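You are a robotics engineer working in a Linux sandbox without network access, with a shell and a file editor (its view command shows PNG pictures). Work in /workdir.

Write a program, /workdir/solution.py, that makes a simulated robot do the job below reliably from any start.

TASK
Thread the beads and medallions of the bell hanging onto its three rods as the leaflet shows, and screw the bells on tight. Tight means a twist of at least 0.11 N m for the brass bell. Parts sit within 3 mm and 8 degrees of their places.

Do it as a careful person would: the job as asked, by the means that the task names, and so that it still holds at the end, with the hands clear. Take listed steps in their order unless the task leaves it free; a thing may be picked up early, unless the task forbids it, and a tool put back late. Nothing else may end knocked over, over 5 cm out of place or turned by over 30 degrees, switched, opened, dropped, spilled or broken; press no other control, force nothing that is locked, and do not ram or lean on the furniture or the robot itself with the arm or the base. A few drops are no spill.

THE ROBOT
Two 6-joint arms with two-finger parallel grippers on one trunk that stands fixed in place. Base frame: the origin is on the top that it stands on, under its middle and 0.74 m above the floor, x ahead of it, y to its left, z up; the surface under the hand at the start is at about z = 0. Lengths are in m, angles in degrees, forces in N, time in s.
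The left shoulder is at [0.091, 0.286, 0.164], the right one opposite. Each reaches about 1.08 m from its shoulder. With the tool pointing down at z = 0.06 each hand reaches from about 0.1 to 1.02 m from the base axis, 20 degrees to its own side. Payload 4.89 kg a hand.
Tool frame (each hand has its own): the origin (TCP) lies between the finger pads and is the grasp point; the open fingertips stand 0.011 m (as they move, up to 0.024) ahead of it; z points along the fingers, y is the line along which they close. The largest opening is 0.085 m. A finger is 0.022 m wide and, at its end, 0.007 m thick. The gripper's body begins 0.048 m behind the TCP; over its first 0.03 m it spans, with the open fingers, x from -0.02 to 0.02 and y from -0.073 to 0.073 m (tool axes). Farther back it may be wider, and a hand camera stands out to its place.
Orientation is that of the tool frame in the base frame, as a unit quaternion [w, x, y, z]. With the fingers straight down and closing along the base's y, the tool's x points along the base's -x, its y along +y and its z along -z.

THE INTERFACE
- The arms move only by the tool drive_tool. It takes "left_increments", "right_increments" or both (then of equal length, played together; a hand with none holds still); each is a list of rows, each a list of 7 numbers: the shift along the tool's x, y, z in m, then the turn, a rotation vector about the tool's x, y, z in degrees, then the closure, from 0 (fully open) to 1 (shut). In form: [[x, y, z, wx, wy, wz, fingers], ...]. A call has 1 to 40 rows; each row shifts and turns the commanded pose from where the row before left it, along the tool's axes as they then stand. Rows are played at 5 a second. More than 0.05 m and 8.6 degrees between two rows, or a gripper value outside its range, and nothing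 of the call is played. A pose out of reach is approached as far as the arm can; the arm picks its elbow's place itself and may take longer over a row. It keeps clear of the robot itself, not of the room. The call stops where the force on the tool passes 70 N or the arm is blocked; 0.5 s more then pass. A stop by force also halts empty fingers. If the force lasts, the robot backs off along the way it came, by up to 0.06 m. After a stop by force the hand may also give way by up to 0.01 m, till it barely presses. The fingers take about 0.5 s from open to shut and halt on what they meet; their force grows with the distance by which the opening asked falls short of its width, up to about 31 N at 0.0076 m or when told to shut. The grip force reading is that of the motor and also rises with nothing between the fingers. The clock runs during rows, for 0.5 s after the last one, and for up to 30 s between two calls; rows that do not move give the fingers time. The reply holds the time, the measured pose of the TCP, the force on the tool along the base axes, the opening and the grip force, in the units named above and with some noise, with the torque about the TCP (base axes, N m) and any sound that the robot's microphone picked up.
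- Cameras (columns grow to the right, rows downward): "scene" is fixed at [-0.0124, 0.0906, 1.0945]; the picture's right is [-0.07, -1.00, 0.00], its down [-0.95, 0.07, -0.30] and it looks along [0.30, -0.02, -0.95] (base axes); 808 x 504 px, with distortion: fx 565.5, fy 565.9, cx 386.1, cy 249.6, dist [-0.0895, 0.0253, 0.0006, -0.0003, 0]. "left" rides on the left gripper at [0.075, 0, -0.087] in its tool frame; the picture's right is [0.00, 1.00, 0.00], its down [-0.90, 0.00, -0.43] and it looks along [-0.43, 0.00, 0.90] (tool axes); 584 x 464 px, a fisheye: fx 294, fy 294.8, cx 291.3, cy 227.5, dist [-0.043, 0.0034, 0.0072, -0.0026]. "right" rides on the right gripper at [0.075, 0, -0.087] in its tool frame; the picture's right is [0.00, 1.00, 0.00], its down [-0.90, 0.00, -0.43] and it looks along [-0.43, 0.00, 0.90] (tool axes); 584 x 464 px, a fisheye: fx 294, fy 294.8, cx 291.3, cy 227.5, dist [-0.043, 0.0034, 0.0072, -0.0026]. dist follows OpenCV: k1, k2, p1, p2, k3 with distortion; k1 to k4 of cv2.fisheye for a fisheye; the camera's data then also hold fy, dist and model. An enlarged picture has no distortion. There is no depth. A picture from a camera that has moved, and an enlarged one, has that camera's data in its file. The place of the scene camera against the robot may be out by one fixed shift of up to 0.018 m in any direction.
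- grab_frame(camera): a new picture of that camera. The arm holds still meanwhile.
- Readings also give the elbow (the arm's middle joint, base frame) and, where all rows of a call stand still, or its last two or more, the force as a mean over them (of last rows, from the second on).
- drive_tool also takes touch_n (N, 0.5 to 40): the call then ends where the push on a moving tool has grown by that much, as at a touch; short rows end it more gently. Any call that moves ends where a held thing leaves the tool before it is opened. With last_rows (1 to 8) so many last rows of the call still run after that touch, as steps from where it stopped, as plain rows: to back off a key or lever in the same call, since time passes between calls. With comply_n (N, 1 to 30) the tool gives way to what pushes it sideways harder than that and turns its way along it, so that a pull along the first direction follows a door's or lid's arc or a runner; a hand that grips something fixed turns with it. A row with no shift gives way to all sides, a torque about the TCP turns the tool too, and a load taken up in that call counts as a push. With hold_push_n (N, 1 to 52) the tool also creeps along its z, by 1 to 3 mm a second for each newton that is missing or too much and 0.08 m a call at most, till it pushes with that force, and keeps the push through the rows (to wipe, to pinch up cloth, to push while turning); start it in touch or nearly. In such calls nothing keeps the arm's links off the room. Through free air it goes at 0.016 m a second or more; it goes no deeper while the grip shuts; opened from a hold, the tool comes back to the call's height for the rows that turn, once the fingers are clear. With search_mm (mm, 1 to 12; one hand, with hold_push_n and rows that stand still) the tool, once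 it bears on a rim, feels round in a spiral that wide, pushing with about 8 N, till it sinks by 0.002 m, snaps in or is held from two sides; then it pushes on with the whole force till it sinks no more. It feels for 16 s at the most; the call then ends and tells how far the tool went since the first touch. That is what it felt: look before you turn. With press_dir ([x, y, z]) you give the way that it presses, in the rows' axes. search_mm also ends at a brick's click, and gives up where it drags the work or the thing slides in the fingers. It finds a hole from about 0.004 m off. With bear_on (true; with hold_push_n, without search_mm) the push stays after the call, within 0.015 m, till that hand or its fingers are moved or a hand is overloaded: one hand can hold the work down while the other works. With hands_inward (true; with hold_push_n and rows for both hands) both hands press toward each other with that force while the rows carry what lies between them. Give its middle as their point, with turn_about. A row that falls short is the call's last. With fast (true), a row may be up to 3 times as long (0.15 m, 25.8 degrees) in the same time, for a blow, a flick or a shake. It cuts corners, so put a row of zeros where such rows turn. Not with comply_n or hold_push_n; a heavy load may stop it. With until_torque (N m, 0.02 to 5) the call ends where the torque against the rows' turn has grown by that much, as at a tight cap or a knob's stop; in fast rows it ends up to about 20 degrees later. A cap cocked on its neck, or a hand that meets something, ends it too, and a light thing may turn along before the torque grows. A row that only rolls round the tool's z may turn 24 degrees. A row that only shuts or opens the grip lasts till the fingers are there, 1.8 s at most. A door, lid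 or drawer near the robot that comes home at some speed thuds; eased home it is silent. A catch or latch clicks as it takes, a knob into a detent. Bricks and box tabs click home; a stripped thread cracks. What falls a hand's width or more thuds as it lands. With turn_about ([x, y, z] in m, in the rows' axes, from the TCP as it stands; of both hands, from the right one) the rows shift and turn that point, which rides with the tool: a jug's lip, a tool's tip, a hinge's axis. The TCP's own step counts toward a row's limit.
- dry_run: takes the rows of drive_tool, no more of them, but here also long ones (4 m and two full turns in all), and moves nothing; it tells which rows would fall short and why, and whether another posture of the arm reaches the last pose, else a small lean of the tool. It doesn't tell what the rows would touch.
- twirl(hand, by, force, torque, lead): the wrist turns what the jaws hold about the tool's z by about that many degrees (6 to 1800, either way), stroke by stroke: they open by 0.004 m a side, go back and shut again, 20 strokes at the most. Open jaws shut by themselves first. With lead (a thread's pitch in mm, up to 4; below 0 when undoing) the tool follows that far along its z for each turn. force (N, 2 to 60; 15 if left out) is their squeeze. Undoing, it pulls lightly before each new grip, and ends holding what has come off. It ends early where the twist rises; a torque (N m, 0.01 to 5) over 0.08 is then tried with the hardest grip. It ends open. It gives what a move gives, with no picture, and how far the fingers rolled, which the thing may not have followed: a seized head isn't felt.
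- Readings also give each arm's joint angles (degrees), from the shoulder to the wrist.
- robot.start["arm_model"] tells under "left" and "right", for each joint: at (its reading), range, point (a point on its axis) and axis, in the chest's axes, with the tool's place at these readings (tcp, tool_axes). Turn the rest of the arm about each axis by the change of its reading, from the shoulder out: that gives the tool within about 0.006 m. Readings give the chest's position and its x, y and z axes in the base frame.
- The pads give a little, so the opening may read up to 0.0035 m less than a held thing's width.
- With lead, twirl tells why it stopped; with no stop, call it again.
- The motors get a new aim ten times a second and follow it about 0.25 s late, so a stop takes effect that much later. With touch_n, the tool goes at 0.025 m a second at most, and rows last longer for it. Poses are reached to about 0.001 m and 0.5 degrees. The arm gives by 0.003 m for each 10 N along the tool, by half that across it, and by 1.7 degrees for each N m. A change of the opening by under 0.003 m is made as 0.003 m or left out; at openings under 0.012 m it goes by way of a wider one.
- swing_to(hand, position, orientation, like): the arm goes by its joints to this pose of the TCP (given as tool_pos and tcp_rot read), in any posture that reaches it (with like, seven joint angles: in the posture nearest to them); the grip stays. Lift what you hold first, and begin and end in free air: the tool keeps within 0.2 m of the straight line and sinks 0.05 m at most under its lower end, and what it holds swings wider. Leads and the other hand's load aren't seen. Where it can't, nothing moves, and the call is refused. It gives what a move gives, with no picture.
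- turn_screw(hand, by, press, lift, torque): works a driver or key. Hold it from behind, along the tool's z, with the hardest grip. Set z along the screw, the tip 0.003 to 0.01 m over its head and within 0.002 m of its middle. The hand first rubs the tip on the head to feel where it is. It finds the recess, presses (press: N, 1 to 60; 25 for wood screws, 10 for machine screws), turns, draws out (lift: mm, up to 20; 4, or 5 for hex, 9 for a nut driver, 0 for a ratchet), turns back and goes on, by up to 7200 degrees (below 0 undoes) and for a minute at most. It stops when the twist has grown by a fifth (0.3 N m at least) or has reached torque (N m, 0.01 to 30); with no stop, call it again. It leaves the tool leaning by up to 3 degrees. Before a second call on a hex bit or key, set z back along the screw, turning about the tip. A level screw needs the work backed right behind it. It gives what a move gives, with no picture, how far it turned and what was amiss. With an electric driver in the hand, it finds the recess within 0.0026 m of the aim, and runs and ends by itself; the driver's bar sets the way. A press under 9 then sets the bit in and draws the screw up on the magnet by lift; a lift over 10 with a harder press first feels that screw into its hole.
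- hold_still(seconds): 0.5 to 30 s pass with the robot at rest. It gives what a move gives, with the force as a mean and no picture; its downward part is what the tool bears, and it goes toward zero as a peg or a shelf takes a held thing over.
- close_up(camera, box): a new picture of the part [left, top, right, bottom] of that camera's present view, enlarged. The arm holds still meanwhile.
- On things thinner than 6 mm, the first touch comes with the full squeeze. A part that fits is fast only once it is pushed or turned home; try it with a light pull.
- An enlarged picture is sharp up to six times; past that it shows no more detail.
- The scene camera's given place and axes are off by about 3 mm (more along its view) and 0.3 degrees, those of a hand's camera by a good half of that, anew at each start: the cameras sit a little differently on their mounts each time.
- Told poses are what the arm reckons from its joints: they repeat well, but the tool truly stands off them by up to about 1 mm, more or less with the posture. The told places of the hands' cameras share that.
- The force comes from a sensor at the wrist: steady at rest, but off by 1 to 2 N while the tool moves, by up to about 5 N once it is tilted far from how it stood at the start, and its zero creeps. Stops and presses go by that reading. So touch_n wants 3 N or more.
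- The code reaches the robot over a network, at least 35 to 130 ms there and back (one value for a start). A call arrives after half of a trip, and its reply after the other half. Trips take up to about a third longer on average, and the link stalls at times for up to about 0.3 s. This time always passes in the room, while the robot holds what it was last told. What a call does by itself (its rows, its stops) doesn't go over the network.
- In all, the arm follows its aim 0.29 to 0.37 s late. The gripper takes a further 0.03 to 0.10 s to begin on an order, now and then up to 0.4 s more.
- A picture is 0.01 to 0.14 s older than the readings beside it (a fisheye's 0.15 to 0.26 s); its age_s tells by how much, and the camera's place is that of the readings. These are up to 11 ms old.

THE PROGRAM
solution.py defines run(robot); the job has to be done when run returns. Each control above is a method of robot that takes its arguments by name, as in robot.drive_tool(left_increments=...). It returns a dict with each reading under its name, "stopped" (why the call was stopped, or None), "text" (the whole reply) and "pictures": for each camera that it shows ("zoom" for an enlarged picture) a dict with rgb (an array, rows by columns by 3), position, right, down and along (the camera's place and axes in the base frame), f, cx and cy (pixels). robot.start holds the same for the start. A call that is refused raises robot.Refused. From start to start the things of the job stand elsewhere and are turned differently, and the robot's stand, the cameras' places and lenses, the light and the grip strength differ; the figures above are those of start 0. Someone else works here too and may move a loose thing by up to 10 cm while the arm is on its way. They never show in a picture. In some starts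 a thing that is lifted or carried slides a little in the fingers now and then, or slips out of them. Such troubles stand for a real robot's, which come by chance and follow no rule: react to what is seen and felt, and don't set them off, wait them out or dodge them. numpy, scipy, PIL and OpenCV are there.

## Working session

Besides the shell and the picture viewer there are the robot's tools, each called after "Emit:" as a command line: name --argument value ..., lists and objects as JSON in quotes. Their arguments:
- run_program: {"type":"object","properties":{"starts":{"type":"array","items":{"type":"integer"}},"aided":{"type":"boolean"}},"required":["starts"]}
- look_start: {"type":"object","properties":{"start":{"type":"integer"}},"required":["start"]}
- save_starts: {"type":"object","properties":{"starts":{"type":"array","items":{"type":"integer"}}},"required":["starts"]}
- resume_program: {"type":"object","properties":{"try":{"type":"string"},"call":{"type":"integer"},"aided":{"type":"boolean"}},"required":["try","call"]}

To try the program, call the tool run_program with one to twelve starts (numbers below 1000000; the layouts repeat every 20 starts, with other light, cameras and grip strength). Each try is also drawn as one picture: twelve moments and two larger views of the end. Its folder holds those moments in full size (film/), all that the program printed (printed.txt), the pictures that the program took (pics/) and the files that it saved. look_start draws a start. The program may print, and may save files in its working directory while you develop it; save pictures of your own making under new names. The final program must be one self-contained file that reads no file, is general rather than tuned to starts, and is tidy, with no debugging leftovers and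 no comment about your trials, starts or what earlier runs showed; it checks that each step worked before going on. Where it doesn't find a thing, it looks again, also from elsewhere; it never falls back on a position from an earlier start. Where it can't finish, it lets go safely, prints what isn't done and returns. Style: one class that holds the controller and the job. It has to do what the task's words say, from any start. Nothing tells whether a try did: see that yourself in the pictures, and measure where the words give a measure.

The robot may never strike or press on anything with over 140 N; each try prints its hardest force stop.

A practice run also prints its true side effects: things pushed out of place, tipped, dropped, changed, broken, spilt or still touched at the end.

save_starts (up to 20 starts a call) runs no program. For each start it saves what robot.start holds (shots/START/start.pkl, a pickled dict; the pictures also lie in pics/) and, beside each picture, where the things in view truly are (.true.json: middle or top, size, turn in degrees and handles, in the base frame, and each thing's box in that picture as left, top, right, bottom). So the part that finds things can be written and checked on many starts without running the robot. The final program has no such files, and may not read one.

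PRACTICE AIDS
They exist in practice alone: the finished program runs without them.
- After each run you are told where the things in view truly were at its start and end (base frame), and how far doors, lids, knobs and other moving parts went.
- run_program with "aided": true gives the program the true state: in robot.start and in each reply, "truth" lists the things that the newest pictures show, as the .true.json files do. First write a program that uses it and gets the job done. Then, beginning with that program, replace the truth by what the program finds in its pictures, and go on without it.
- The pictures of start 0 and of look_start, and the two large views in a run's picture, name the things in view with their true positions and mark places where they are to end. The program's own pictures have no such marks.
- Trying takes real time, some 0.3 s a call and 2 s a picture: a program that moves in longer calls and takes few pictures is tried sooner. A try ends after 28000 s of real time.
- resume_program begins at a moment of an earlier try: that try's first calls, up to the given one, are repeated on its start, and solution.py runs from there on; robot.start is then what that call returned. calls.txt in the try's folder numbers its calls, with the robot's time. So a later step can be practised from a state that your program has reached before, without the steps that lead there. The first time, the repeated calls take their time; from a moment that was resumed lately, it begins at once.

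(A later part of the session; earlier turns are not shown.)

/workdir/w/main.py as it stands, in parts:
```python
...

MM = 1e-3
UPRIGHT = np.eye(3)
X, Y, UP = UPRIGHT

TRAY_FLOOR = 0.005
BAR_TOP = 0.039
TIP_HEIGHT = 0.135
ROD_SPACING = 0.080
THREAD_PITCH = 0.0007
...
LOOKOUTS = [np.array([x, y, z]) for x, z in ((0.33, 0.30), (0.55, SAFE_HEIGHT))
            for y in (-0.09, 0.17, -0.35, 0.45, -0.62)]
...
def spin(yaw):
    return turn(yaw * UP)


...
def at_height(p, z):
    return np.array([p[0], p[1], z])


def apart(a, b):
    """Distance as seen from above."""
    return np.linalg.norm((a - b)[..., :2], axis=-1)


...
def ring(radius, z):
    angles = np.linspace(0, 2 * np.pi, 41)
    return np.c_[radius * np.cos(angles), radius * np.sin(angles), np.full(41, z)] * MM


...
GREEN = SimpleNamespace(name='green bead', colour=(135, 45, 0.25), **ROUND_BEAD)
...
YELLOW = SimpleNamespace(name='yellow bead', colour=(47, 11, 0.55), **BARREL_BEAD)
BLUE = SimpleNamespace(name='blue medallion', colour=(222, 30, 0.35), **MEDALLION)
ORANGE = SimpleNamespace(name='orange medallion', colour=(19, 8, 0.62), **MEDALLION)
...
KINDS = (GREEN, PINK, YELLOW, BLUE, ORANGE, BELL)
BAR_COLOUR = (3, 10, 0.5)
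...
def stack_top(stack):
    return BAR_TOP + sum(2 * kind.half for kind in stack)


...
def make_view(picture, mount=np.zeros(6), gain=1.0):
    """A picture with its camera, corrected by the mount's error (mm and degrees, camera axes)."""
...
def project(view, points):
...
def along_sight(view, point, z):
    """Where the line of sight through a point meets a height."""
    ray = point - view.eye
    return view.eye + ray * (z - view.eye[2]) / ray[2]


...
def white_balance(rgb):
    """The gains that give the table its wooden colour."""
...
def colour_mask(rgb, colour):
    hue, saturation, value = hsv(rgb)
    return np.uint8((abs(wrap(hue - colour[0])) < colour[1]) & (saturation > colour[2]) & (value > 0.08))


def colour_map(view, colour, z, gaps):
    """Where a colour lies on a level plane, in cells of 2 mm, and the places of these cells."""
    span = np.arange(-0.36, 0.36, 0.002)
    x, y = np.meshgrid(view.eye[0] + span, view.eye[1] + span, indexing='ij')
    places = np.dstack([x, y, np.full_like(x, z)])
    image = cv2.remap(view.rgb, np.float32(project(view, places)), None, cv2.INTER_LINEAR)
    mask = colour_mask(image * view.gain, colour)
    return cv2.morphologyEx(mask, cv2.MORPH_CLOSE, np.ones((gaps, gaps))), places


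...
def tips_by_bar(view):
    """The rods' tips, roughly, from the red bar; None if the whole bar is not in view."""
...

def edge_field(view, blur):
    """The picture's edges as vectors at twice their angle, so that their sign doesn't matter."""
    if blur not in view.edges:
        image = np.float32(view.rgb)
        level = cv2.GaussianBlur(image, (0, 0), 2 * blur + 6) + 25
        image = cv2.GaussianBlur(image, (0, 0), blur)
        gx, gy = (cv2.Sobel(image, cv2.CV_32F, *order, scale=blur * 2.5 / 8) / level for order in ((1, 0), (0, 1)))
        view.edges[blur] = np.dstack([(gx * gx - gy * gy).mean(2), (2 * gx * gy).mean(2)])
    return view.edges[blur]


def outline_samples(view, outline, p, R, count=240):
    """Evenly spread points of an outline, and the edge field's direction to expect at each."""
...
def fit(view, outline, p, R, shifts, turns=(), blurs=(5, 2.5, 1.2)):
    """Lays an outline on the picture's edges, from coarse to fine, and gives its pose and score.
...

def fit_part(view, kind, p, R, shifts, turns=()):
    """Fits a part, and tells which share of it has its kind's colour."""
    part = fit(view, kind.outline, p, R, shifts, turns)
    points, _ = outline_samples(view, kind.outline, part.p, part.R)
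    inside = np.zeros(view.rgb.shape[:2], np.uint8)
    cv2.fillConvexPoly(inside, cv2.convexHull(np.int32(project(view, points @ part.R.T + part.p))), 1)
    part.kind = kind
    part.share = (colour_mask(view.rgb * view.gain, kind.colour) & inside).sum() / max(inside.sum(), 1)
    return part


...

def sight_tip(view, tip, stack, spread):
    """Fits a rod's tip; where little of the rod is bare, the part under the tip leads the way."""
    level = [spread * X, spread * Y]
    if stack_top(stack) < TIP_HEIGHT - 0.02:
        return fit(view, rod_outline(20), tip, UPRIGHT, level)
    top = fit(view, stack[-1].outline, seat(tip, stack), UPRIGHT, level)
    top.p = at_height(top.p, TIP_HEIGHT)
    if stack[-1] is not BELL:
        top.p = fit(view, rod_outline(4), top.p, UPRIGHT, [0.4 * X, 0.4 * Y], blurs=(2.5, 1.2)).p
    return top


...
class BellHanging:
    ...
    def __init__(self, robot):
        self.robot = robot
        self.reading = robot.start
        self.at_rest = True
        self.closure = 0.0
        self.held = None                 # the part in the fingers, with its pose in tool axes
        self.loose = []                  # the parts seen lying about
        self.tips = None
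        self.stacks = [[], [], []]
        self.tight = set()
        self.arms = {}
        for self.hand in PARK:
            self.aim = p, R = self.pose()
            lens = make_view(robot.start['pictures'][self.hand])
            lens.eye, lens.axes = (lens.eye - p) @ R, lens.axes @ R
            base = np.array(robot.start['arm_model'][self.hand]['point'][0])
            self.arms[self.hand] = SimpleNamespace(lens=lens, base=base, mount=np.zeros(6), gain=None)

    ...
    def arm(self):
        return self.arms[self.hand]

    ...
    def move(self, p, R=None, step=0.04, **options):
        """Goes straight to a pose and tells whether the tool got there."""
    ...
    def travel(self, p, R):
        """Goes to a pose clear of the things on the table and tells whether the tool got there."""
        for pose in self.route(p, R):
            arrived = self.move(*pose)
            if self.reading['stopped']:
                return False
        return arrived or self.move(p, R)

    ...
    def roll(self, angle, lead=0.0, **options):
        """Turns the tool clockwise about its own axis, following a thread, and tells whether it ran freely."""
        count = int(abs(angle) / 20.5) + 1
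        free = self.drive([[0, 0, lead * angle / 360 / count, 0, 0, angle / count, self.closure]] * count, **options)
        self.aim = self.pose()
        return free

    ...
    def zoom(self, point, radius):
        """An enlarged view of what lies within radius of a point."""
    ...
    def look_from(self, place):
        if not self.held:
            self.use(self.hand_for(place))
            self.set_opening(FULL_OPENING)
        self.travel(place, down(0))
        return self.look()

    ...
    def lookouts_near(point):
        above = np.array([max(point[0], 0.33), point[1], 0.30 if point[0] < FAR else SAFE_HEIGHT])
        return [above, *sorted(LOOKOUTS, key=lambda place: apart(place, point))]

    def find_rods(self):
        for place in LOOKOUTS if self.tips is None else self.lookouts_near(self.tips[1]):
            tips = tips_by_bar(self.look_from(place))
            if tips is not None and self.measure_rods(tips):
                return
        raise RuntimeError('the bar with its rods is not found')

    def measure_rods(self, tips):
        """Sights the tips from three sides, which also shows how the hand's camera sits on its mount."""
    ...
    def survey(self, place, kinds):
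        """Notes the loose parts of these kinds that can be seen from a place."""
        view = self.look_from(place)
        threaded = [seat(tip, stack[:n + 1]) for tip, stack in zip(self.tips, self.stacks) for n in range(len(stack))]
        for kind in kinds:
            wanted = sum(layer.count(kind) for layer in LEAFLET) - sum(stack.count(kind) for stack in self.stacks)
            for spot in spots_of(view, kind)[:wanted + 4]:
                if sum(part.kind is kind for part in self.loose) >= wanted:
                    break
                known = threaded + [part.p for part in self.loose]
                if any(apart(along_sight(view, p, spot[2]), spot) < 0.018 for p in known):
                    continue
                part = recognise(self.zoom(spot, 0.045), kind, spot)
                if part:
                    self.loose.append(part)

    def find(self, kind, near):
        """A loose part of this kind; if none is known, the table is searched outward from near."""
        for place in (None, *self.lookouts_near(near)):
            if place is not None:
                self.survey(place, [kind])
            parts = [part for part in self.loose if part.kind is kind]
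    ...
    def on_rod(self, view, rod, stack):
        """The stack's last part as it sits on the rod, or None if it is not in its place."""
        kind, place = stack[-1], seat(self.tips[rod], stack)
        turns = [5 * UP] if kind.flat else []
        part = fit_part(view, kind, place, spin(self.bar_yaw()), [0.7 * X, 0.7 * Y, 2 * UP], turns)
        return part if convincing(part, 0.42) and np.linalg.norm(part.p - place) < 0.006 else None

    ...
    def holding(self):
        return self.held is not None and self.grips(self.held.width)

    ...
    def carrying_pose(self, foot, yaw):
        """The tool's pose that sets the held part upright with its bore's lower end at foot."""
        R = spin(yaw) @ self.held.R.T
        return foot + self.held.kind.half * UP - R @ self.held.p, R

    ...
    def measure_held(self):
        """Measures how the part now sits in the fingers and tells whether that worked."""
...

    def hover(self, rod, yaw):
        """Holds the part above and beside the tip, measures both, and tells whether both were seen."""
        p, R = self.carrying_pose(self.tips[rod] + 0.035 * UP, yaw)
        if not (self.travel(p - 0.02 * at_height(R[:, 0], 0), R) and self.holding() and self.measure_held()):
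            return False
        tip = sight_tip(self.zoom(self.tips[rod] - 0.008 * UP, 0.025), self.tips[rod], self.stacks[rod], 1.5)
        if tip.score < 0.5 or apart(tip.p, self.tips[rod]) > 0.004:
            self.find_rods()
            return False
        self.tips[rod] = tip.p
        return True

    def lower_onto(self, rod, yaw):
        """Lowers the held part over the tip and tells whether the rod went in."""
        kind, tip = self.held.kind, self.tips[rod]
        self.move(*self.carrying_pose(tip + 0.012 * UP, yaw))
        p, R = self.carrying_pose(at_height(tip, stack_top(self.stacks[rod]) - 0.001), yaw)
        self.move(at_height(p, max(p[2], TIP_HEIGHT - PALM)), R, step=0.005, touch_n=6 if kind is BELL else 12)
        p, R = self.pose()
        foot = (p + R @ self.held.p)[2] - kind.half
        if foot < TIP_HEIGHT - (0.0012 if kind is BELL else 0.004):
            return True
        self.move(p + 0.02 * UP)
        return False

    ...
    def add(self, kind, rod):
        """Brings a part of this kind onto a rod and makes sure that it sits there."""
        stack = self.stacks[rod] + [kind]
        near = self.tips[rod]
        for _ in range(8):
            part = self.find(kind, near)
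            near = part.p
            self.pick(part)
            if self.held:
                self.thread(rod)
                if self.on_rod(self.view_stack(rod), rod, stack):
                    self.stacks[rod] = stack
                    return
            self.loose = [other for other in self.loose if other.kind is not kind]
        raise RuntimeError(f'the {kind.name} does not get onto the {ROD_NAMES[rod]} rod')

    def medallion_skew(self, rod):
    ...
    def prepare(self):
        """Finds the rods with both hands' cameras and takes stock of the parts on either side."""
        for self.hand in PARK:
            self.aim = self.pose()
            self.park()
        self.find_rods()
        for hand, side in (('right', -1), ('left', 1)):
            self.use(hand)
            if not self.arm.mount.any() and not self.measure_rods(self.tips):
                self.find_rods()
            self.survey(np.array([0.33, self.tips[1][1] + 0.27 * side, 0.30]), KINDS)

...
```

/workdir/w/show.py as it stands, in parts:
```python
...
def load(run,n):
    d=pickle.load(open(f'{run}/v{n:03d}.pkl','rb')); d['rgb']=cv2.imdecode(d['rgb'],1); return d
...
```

View /workdir/w/a.png

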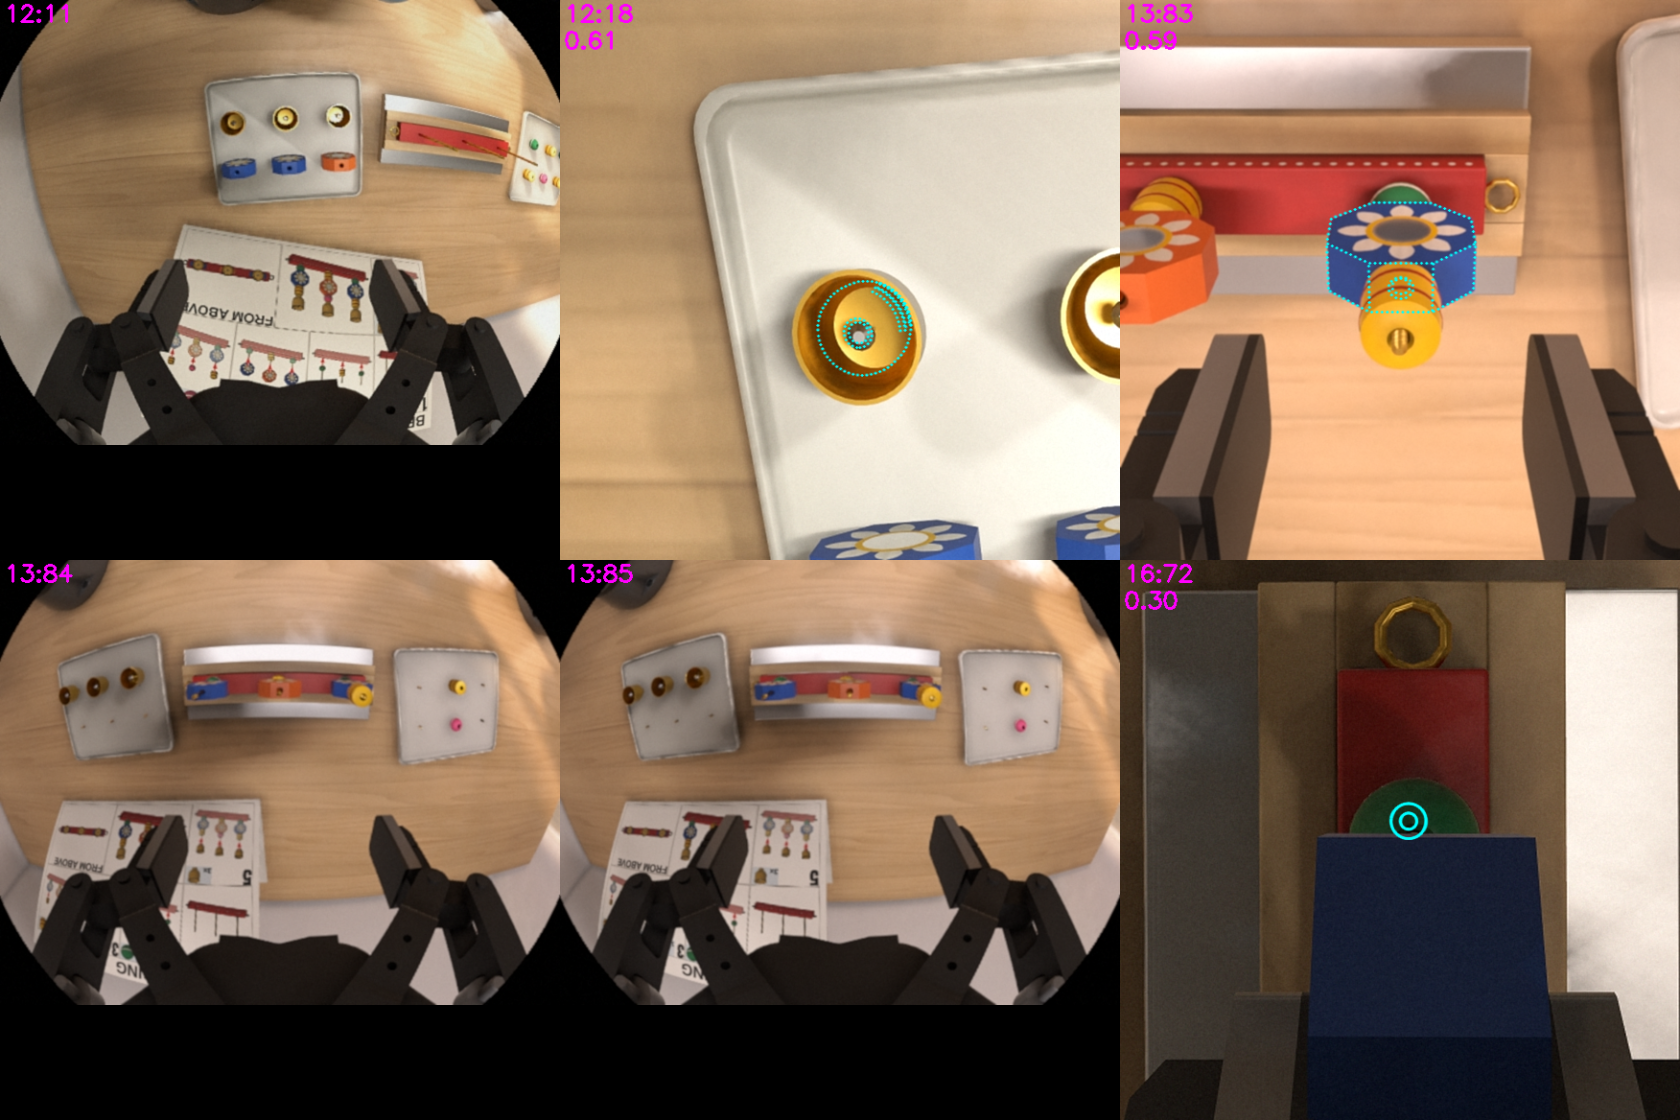

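```bash
cd /workdir && python3 - <<'EOF'
s=open('w/main.py').read()
def sub(a,b,cnt=1):
    global s
    assert s.count(a)>=1,a
    s=s.replace(a,b)
def between(a,b,new):
    global s
    i=s.index(a); j=s.index(b,i); s=s[:i]+new+s[j:]
between('def colour_map(','def edge_field(','''def colour_map(view, colour, z):
    """Where a colour lies on a level plane, cell by cell, and the places of these cells."""
    span = np.arange(-0.36, 0.36, CELL)
    x, y = np.meshgrid(view.eye[0] + span, view.eye[1] + span, indexing='ij')
    places = np.dstack([x, y, np.full_like(x, z)])
    image = cv2.remap(view.rgb, np.float32(project(view, places)), None, cv2.INTER_LINEAR)
    mask = cv2.morphologyEx(colour_mask(image * view.gain, colour), cv2.MORPH_CLOSE, np.ones((3, 3)))
    return np.float32(mask), places


def patch_map(view, kind, z):
    """How much each cell of a level plane is the middle of a patch with a part's colour and size."""
    mask, places = colour_map(view, kind.colour, z)
    inner, outer = (cv2.GaussianBlur(mask, (0, 0), k * kind.radius / CELL) for k in (0.6, 1.8))
    return inner - outer, places


def spots_of(view, kind):
    """Places on the table where such a part may lie, the likeliest first."""
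    strength, places = patch_map(view, kind, TRAY_FLOOR + kind.half)
    peaks = (strength == cv2.dilate(strength, np.ones((13, 13)))) & (strength > 0.1)
    return places[peaks][np.argsort(-strength[peaks])]


def rough_tips(view, stacks):
    """The rods' tips by the red of the bar and the colours of the topmost parts, or None."""
    red, places = colour_map(view, BAR_COLOUR, BAR_TOP)
    tops = [(side, patch_map(view, stack[-1], stack_top(stack) - stack[-1].half)[0])
            for side, stack in zip((1, 0, -1), stacks) if stack]
    cells = np.moveaxis(np.mgrid[-60:61, -60:61], 0, -1) * CELL
    best, tips = 0.45, None
    for yaw in range(0, 180, 2):
        axes = spin(yaw)
        bar = cv2.GaussianBlur(np.float32((abs(cells @ axes[:2, :2]) < BAR_SIZE / 2).all(-1)), (0, 0), 1.5)
        merit = cv2.filter2D(red, -1, bar / bar.sum(), borderType=cv2.BORDER_CONSTANT)
        for side, top in tops:
            merit += 0.4 * np.roll(top, np.rint(-side * ROD_SPACING * axes[:2, 0] / CELL).astype(int), (0, 1))
        if merit.max() > best:
            best = merit.max()
            middle = at_height(places.reshape(-1, 3)[merit.argmax()], TIP_HEIGHT)
            tips = middle + np.outer([1, 0, -1], axes[:, 0]) * ROD_SPACING
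    return tips


''')
sub('''BAR_TOP = 0.039
''','''BAR_TOP = 0.039
BAR_SIZE = np.array([0.220, 0.024])
''')
sub('''MM = 1e-3
''','''MM = 1e-3
CELL = 0.002             # of the colour maps
''')
between('def fit_part(','def sight_tip(','''def colour_share(view, kind, points):
    """Which share of the region that some points span has a kind's colour."""
    inside = np.zeros(view.rgb.shape[:2], np.uint8)
    cv2.fillConvexPoly(inside, cv2.convexHull(np.int32(project(view, points))), 1)
    return (colour_mask(view.rgb * view.gain, kind.colour) & inside).sum() / max(inside.sum(), 1)


def fit_part(view, kind, p, R, shifts, turns=()):
    part = fit(view, kind.outline, p, R, shifts, turns)
    points, _ = outline_samples(view, kind.outline, part.p, part.R)
    part.kind, part.share = kind, colour_share(view, kind, points @ part.R.T + part.p)
    return part


def convincing(part, score=0.55, share=0.35):
    return part.score > score and part.share > share


def recognise(view, spot):
    """The part that best explains what rests near a spot, or None."""
    parts = []
    for kind in KINDS:
        if colour_share(view, kind, spot + ring(18, 0)) > 0.1:
            place = along_sight(view, spot, TRAY_FLOOR + kind.half)
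            parts += [fit_part(view, kind, place, spin(yaw), [6 * X, 6 * Y], [10 * UP] if kind.flat else [])
                      for yaw in (range(0, 180, 30) if kind.flat else [0])]
    return max(filter(convincing, parts), key=lambda part: part.score, default=None)


''')
sub('''    def find_rods(self):
        for place in LOOKOUTS if self.tips is None else self.lookouts_near(self.tips[1]):
            tips = tips_by_bar(self.look_from(place))
''','''    def find_rods(self):
        if self.tips is not None and self.measure_rods(self.tips):
            return
        for place in LOOKOUTS if self.tips is None else self.lookouts_near(self.tips[1]):
            tips = rough_tips(self.look_from(place), self.stacks)
''')
sub('''            if not self.arm.mount.any() and not self.measure_rods(self.tips):
                self.find_rods()
''','''            if not self.arm.mount.any():
                self.find_rods()
''')
sub('''                if any(apart(along_sight(view, p, spot[2]), spot) < 0.018 for p in known):
                    continue
                part = recognise(self.zoom(spot, 0.045), kind, spot)
                if part:
                    self.loose.append(part)
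''','''                if any(apart(along_sight(view, p, spot[2]), spot) < 0.018 for p in known):
                    continue
                part = recognise(self.zoom(spot, 0.045), spot)
                if part and self.is_news(part):
                    self.loose.append(part)

    def is_news(self, part):
        """Whether a part is neither noted yet nor one that was tried twice in vain."""
        failures = sum(other.kind is part.kind and apart(other.p, part.p) < 0.005 for other in self.failed)
        return failures < 2 and all(apart(other.p, part.p) > 0.012 for other in self.loose)
''')
sub('''        self.tips = None
''','''        self.failed = []                 # the parts that could not be picked up
        self.tips = None
''')
sub('''                    self.stacks[rod] = stack
                    return
''','''                    self.stacks[rod] = stack
                    return
            else:
                self.failed.append(part)
''')
sub("convincing(part, 0.42) and","convincing(part, 0.42, 0.2) and")
sub('''    def hover(self, rod, yaw):
        """Holds the part above and beside the tip, measures both, and tells whether both were seen."""
        p, R = self.carrying_pose(self.tips[rod] + 0.035 * UP, yaw)
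        if not (self.travel(p - 0.02 * at_height(R[:, 0], 0), R) and self.holding() and self.measure_held()):
''','''    def hover(self, rod, yaw):
        """Holds the part above and beside the tip, measures both, and tells whether both were seen."""
        p, R = self.carrying_pose(self.tips[rod] + 0.045 * UP, yaw)
        aside = 0.05 * R[:, 1] * np.sign(R[:, 1] @ (p - self.arm.base)) - 0.015 * at_height(R[:, 0], 0)
        if not (self.travel(p + aside, R) and self.holding() and self.measure_held()):
''')
sub('''        self.move(*self.carrying_pose(tip + 0.012 * UP, yaw))
''','''        for height in (0.045, 0.012):
            if not self.move(*self.carrying_pose(tip + height * UP, yaw)):
                return False
''')
open('w/main.py','w').write(s)
EOF
cat > w/t1.py <<'EOF'
import sys,glob,time; sys.path.insert(0,'w')
from main import *; from show import load
np.set_printoptions(precision=1,suppress=True,linewidth=200)
def view(run,n):
    d=load('runs/'+run,n); return make_view(d,d['mount'],d['gain'] if d['gain'] is not None else white_balance(d['rgb'])),d
if __name__=='__main__':
  for run,ns,st,T in (('013_start13',[1,11,84,85,86,87,88],[[GREEN,BLUE,YELLOW],[YELLOW,ORANGE],[GREEN,BLUE]],[.295,-.08]),('013_start16',[1,11,73,74,75,76,77],[[GREEN,BLUE],[YELLOW,ORANGE],[GREEN]],[.245,-.08]),('013_start12',[1,11],None,[.295,-.08])):
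    for n in ns:
        v,d=view(run,n); t=time.time(); tips=rough_tips(v,st if n>20 else [[],[],[]])
        print(run,n,v.eye*100,None if tips is None else ((tips[:,:2]-T-np.array([[0,.08],[0,0],[0,-.08]]))*1e3).ravel(),round(time.time()-t,2))
  v,d=view('013_start12',18); p=recognise(v,np.array([.2898,-.409,.018])); print(p.kind.name,p.score)
EOF
python3 w/t1.py
```

```text
013_start13 1 [25.5 -9.  38.7] [-2.4 -2.4 -2.4 -2.4 -2.4 -2.4] 0.37
013_start13 11 [ 25.4 -34.9  38.8] [ -1.2 -13.   -1.2 -13.   -1.2 -13. ] 0.37
013_start13 84 [25.5 -8.  38.7] [0.  2.5 0.  2.5 0.  2.5] 0.43
013_start13 85 [25.4 -8.9 38.7] [1.4 0.8 1.4 0.8 1.4 0.8] 0.45
013_start13 86 [25.3 16.9 38.7] [-0.1 -3.1 -0.1 -3.1 -0.1 -3.1] 0.45
013_start13 87 [47.5 -9.  44.7] None 0.44
013_start13 88 [ 25.4 -35.   38.7] [1.3 0.5 1.3 0.5 1.3 0.5] 0.46
013_start16 1 [25.4 -9.1 38.8] [-0.6 -0.8 -0.6 -0.8 -0.6 -0.8] 0.38
013_start16 11 [ 25.4 -35.3  38.3] [ -0.7 -15.3  -0.7 -15.3  -0.7 -15.3] 0.37
013_start16 73 [25.5 -8.4 38.4] [-0.  -2.2 -0.  -2.2 -0.  -2.2] 0.46
013_start16 74 [25.5 -9.2 38.3] [-0.3 -2.  -0.3 -2.  -0.3 -2. ] 0.46
013_start16 75 [25.6 16.7 38.3] [-0.3 -1.3  2.5 -1.2  5.3 -1.2] 0.44
013_start16 76 [ 25.6 -35.2  38.3] [-1.1 -0.3 -1.1 -0.3 -1.1 -0.3] 0.45
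013_start16 77 [47.5 -9.3 44.4] None 0.45
013_start12 1 [25.5 -9.  38.7] [-0.2 -1.8 -0.2 -1.8 -0.2 -1.8] 0.37
013_start12 11 [ 25.4 -35.1  38.7] [ -3.1 -15.   -3.1 -15.   -3.1 -15. ] 0.37
bell 0.8453752768373275
```

```bash
cd /workdir && cat > w/ed.py <<'EOF'
class Ed:
    def __init__(s,f='/workdir/w/main.py'): s.f=f; s.s=open(f).read()
    def sub(s,a,b):
        assert s.s.count(a)==1,(s.s.count(a),a); s.s=s.s.replace(a,b)
    def all(s,a,b):
        assert s.s.count(a)>=1,a; s.s=s.s.replace(a,b)
    def between(s,a,b,new):
        i=s.s.index(a); j=s.s.index(b,i); s.s=s.s[:i]+new+s.s[j:]
    def save(s): open(s.f,'w').write(s.s)
EOF
python3 - <<'EOF'
import sys; sys.path.insert(0,'w')
from ed import Ed
e=Ed()
e.sub('''            tips = rough_tips(self.look_from(place), self.stacks)
''','''            tips = rough_tips(self.look_from(place), self.stacks)
            if tips is not None and apart(tips[1], place) > 0.1:
                tips = rough_tips(self.look_from(self.lookouts_near(tips[1])[0]), self.stacks)
''')
e.save()
EOF
cat w/main.py w/dev.py > solution.py
```

```text
(no output)
```

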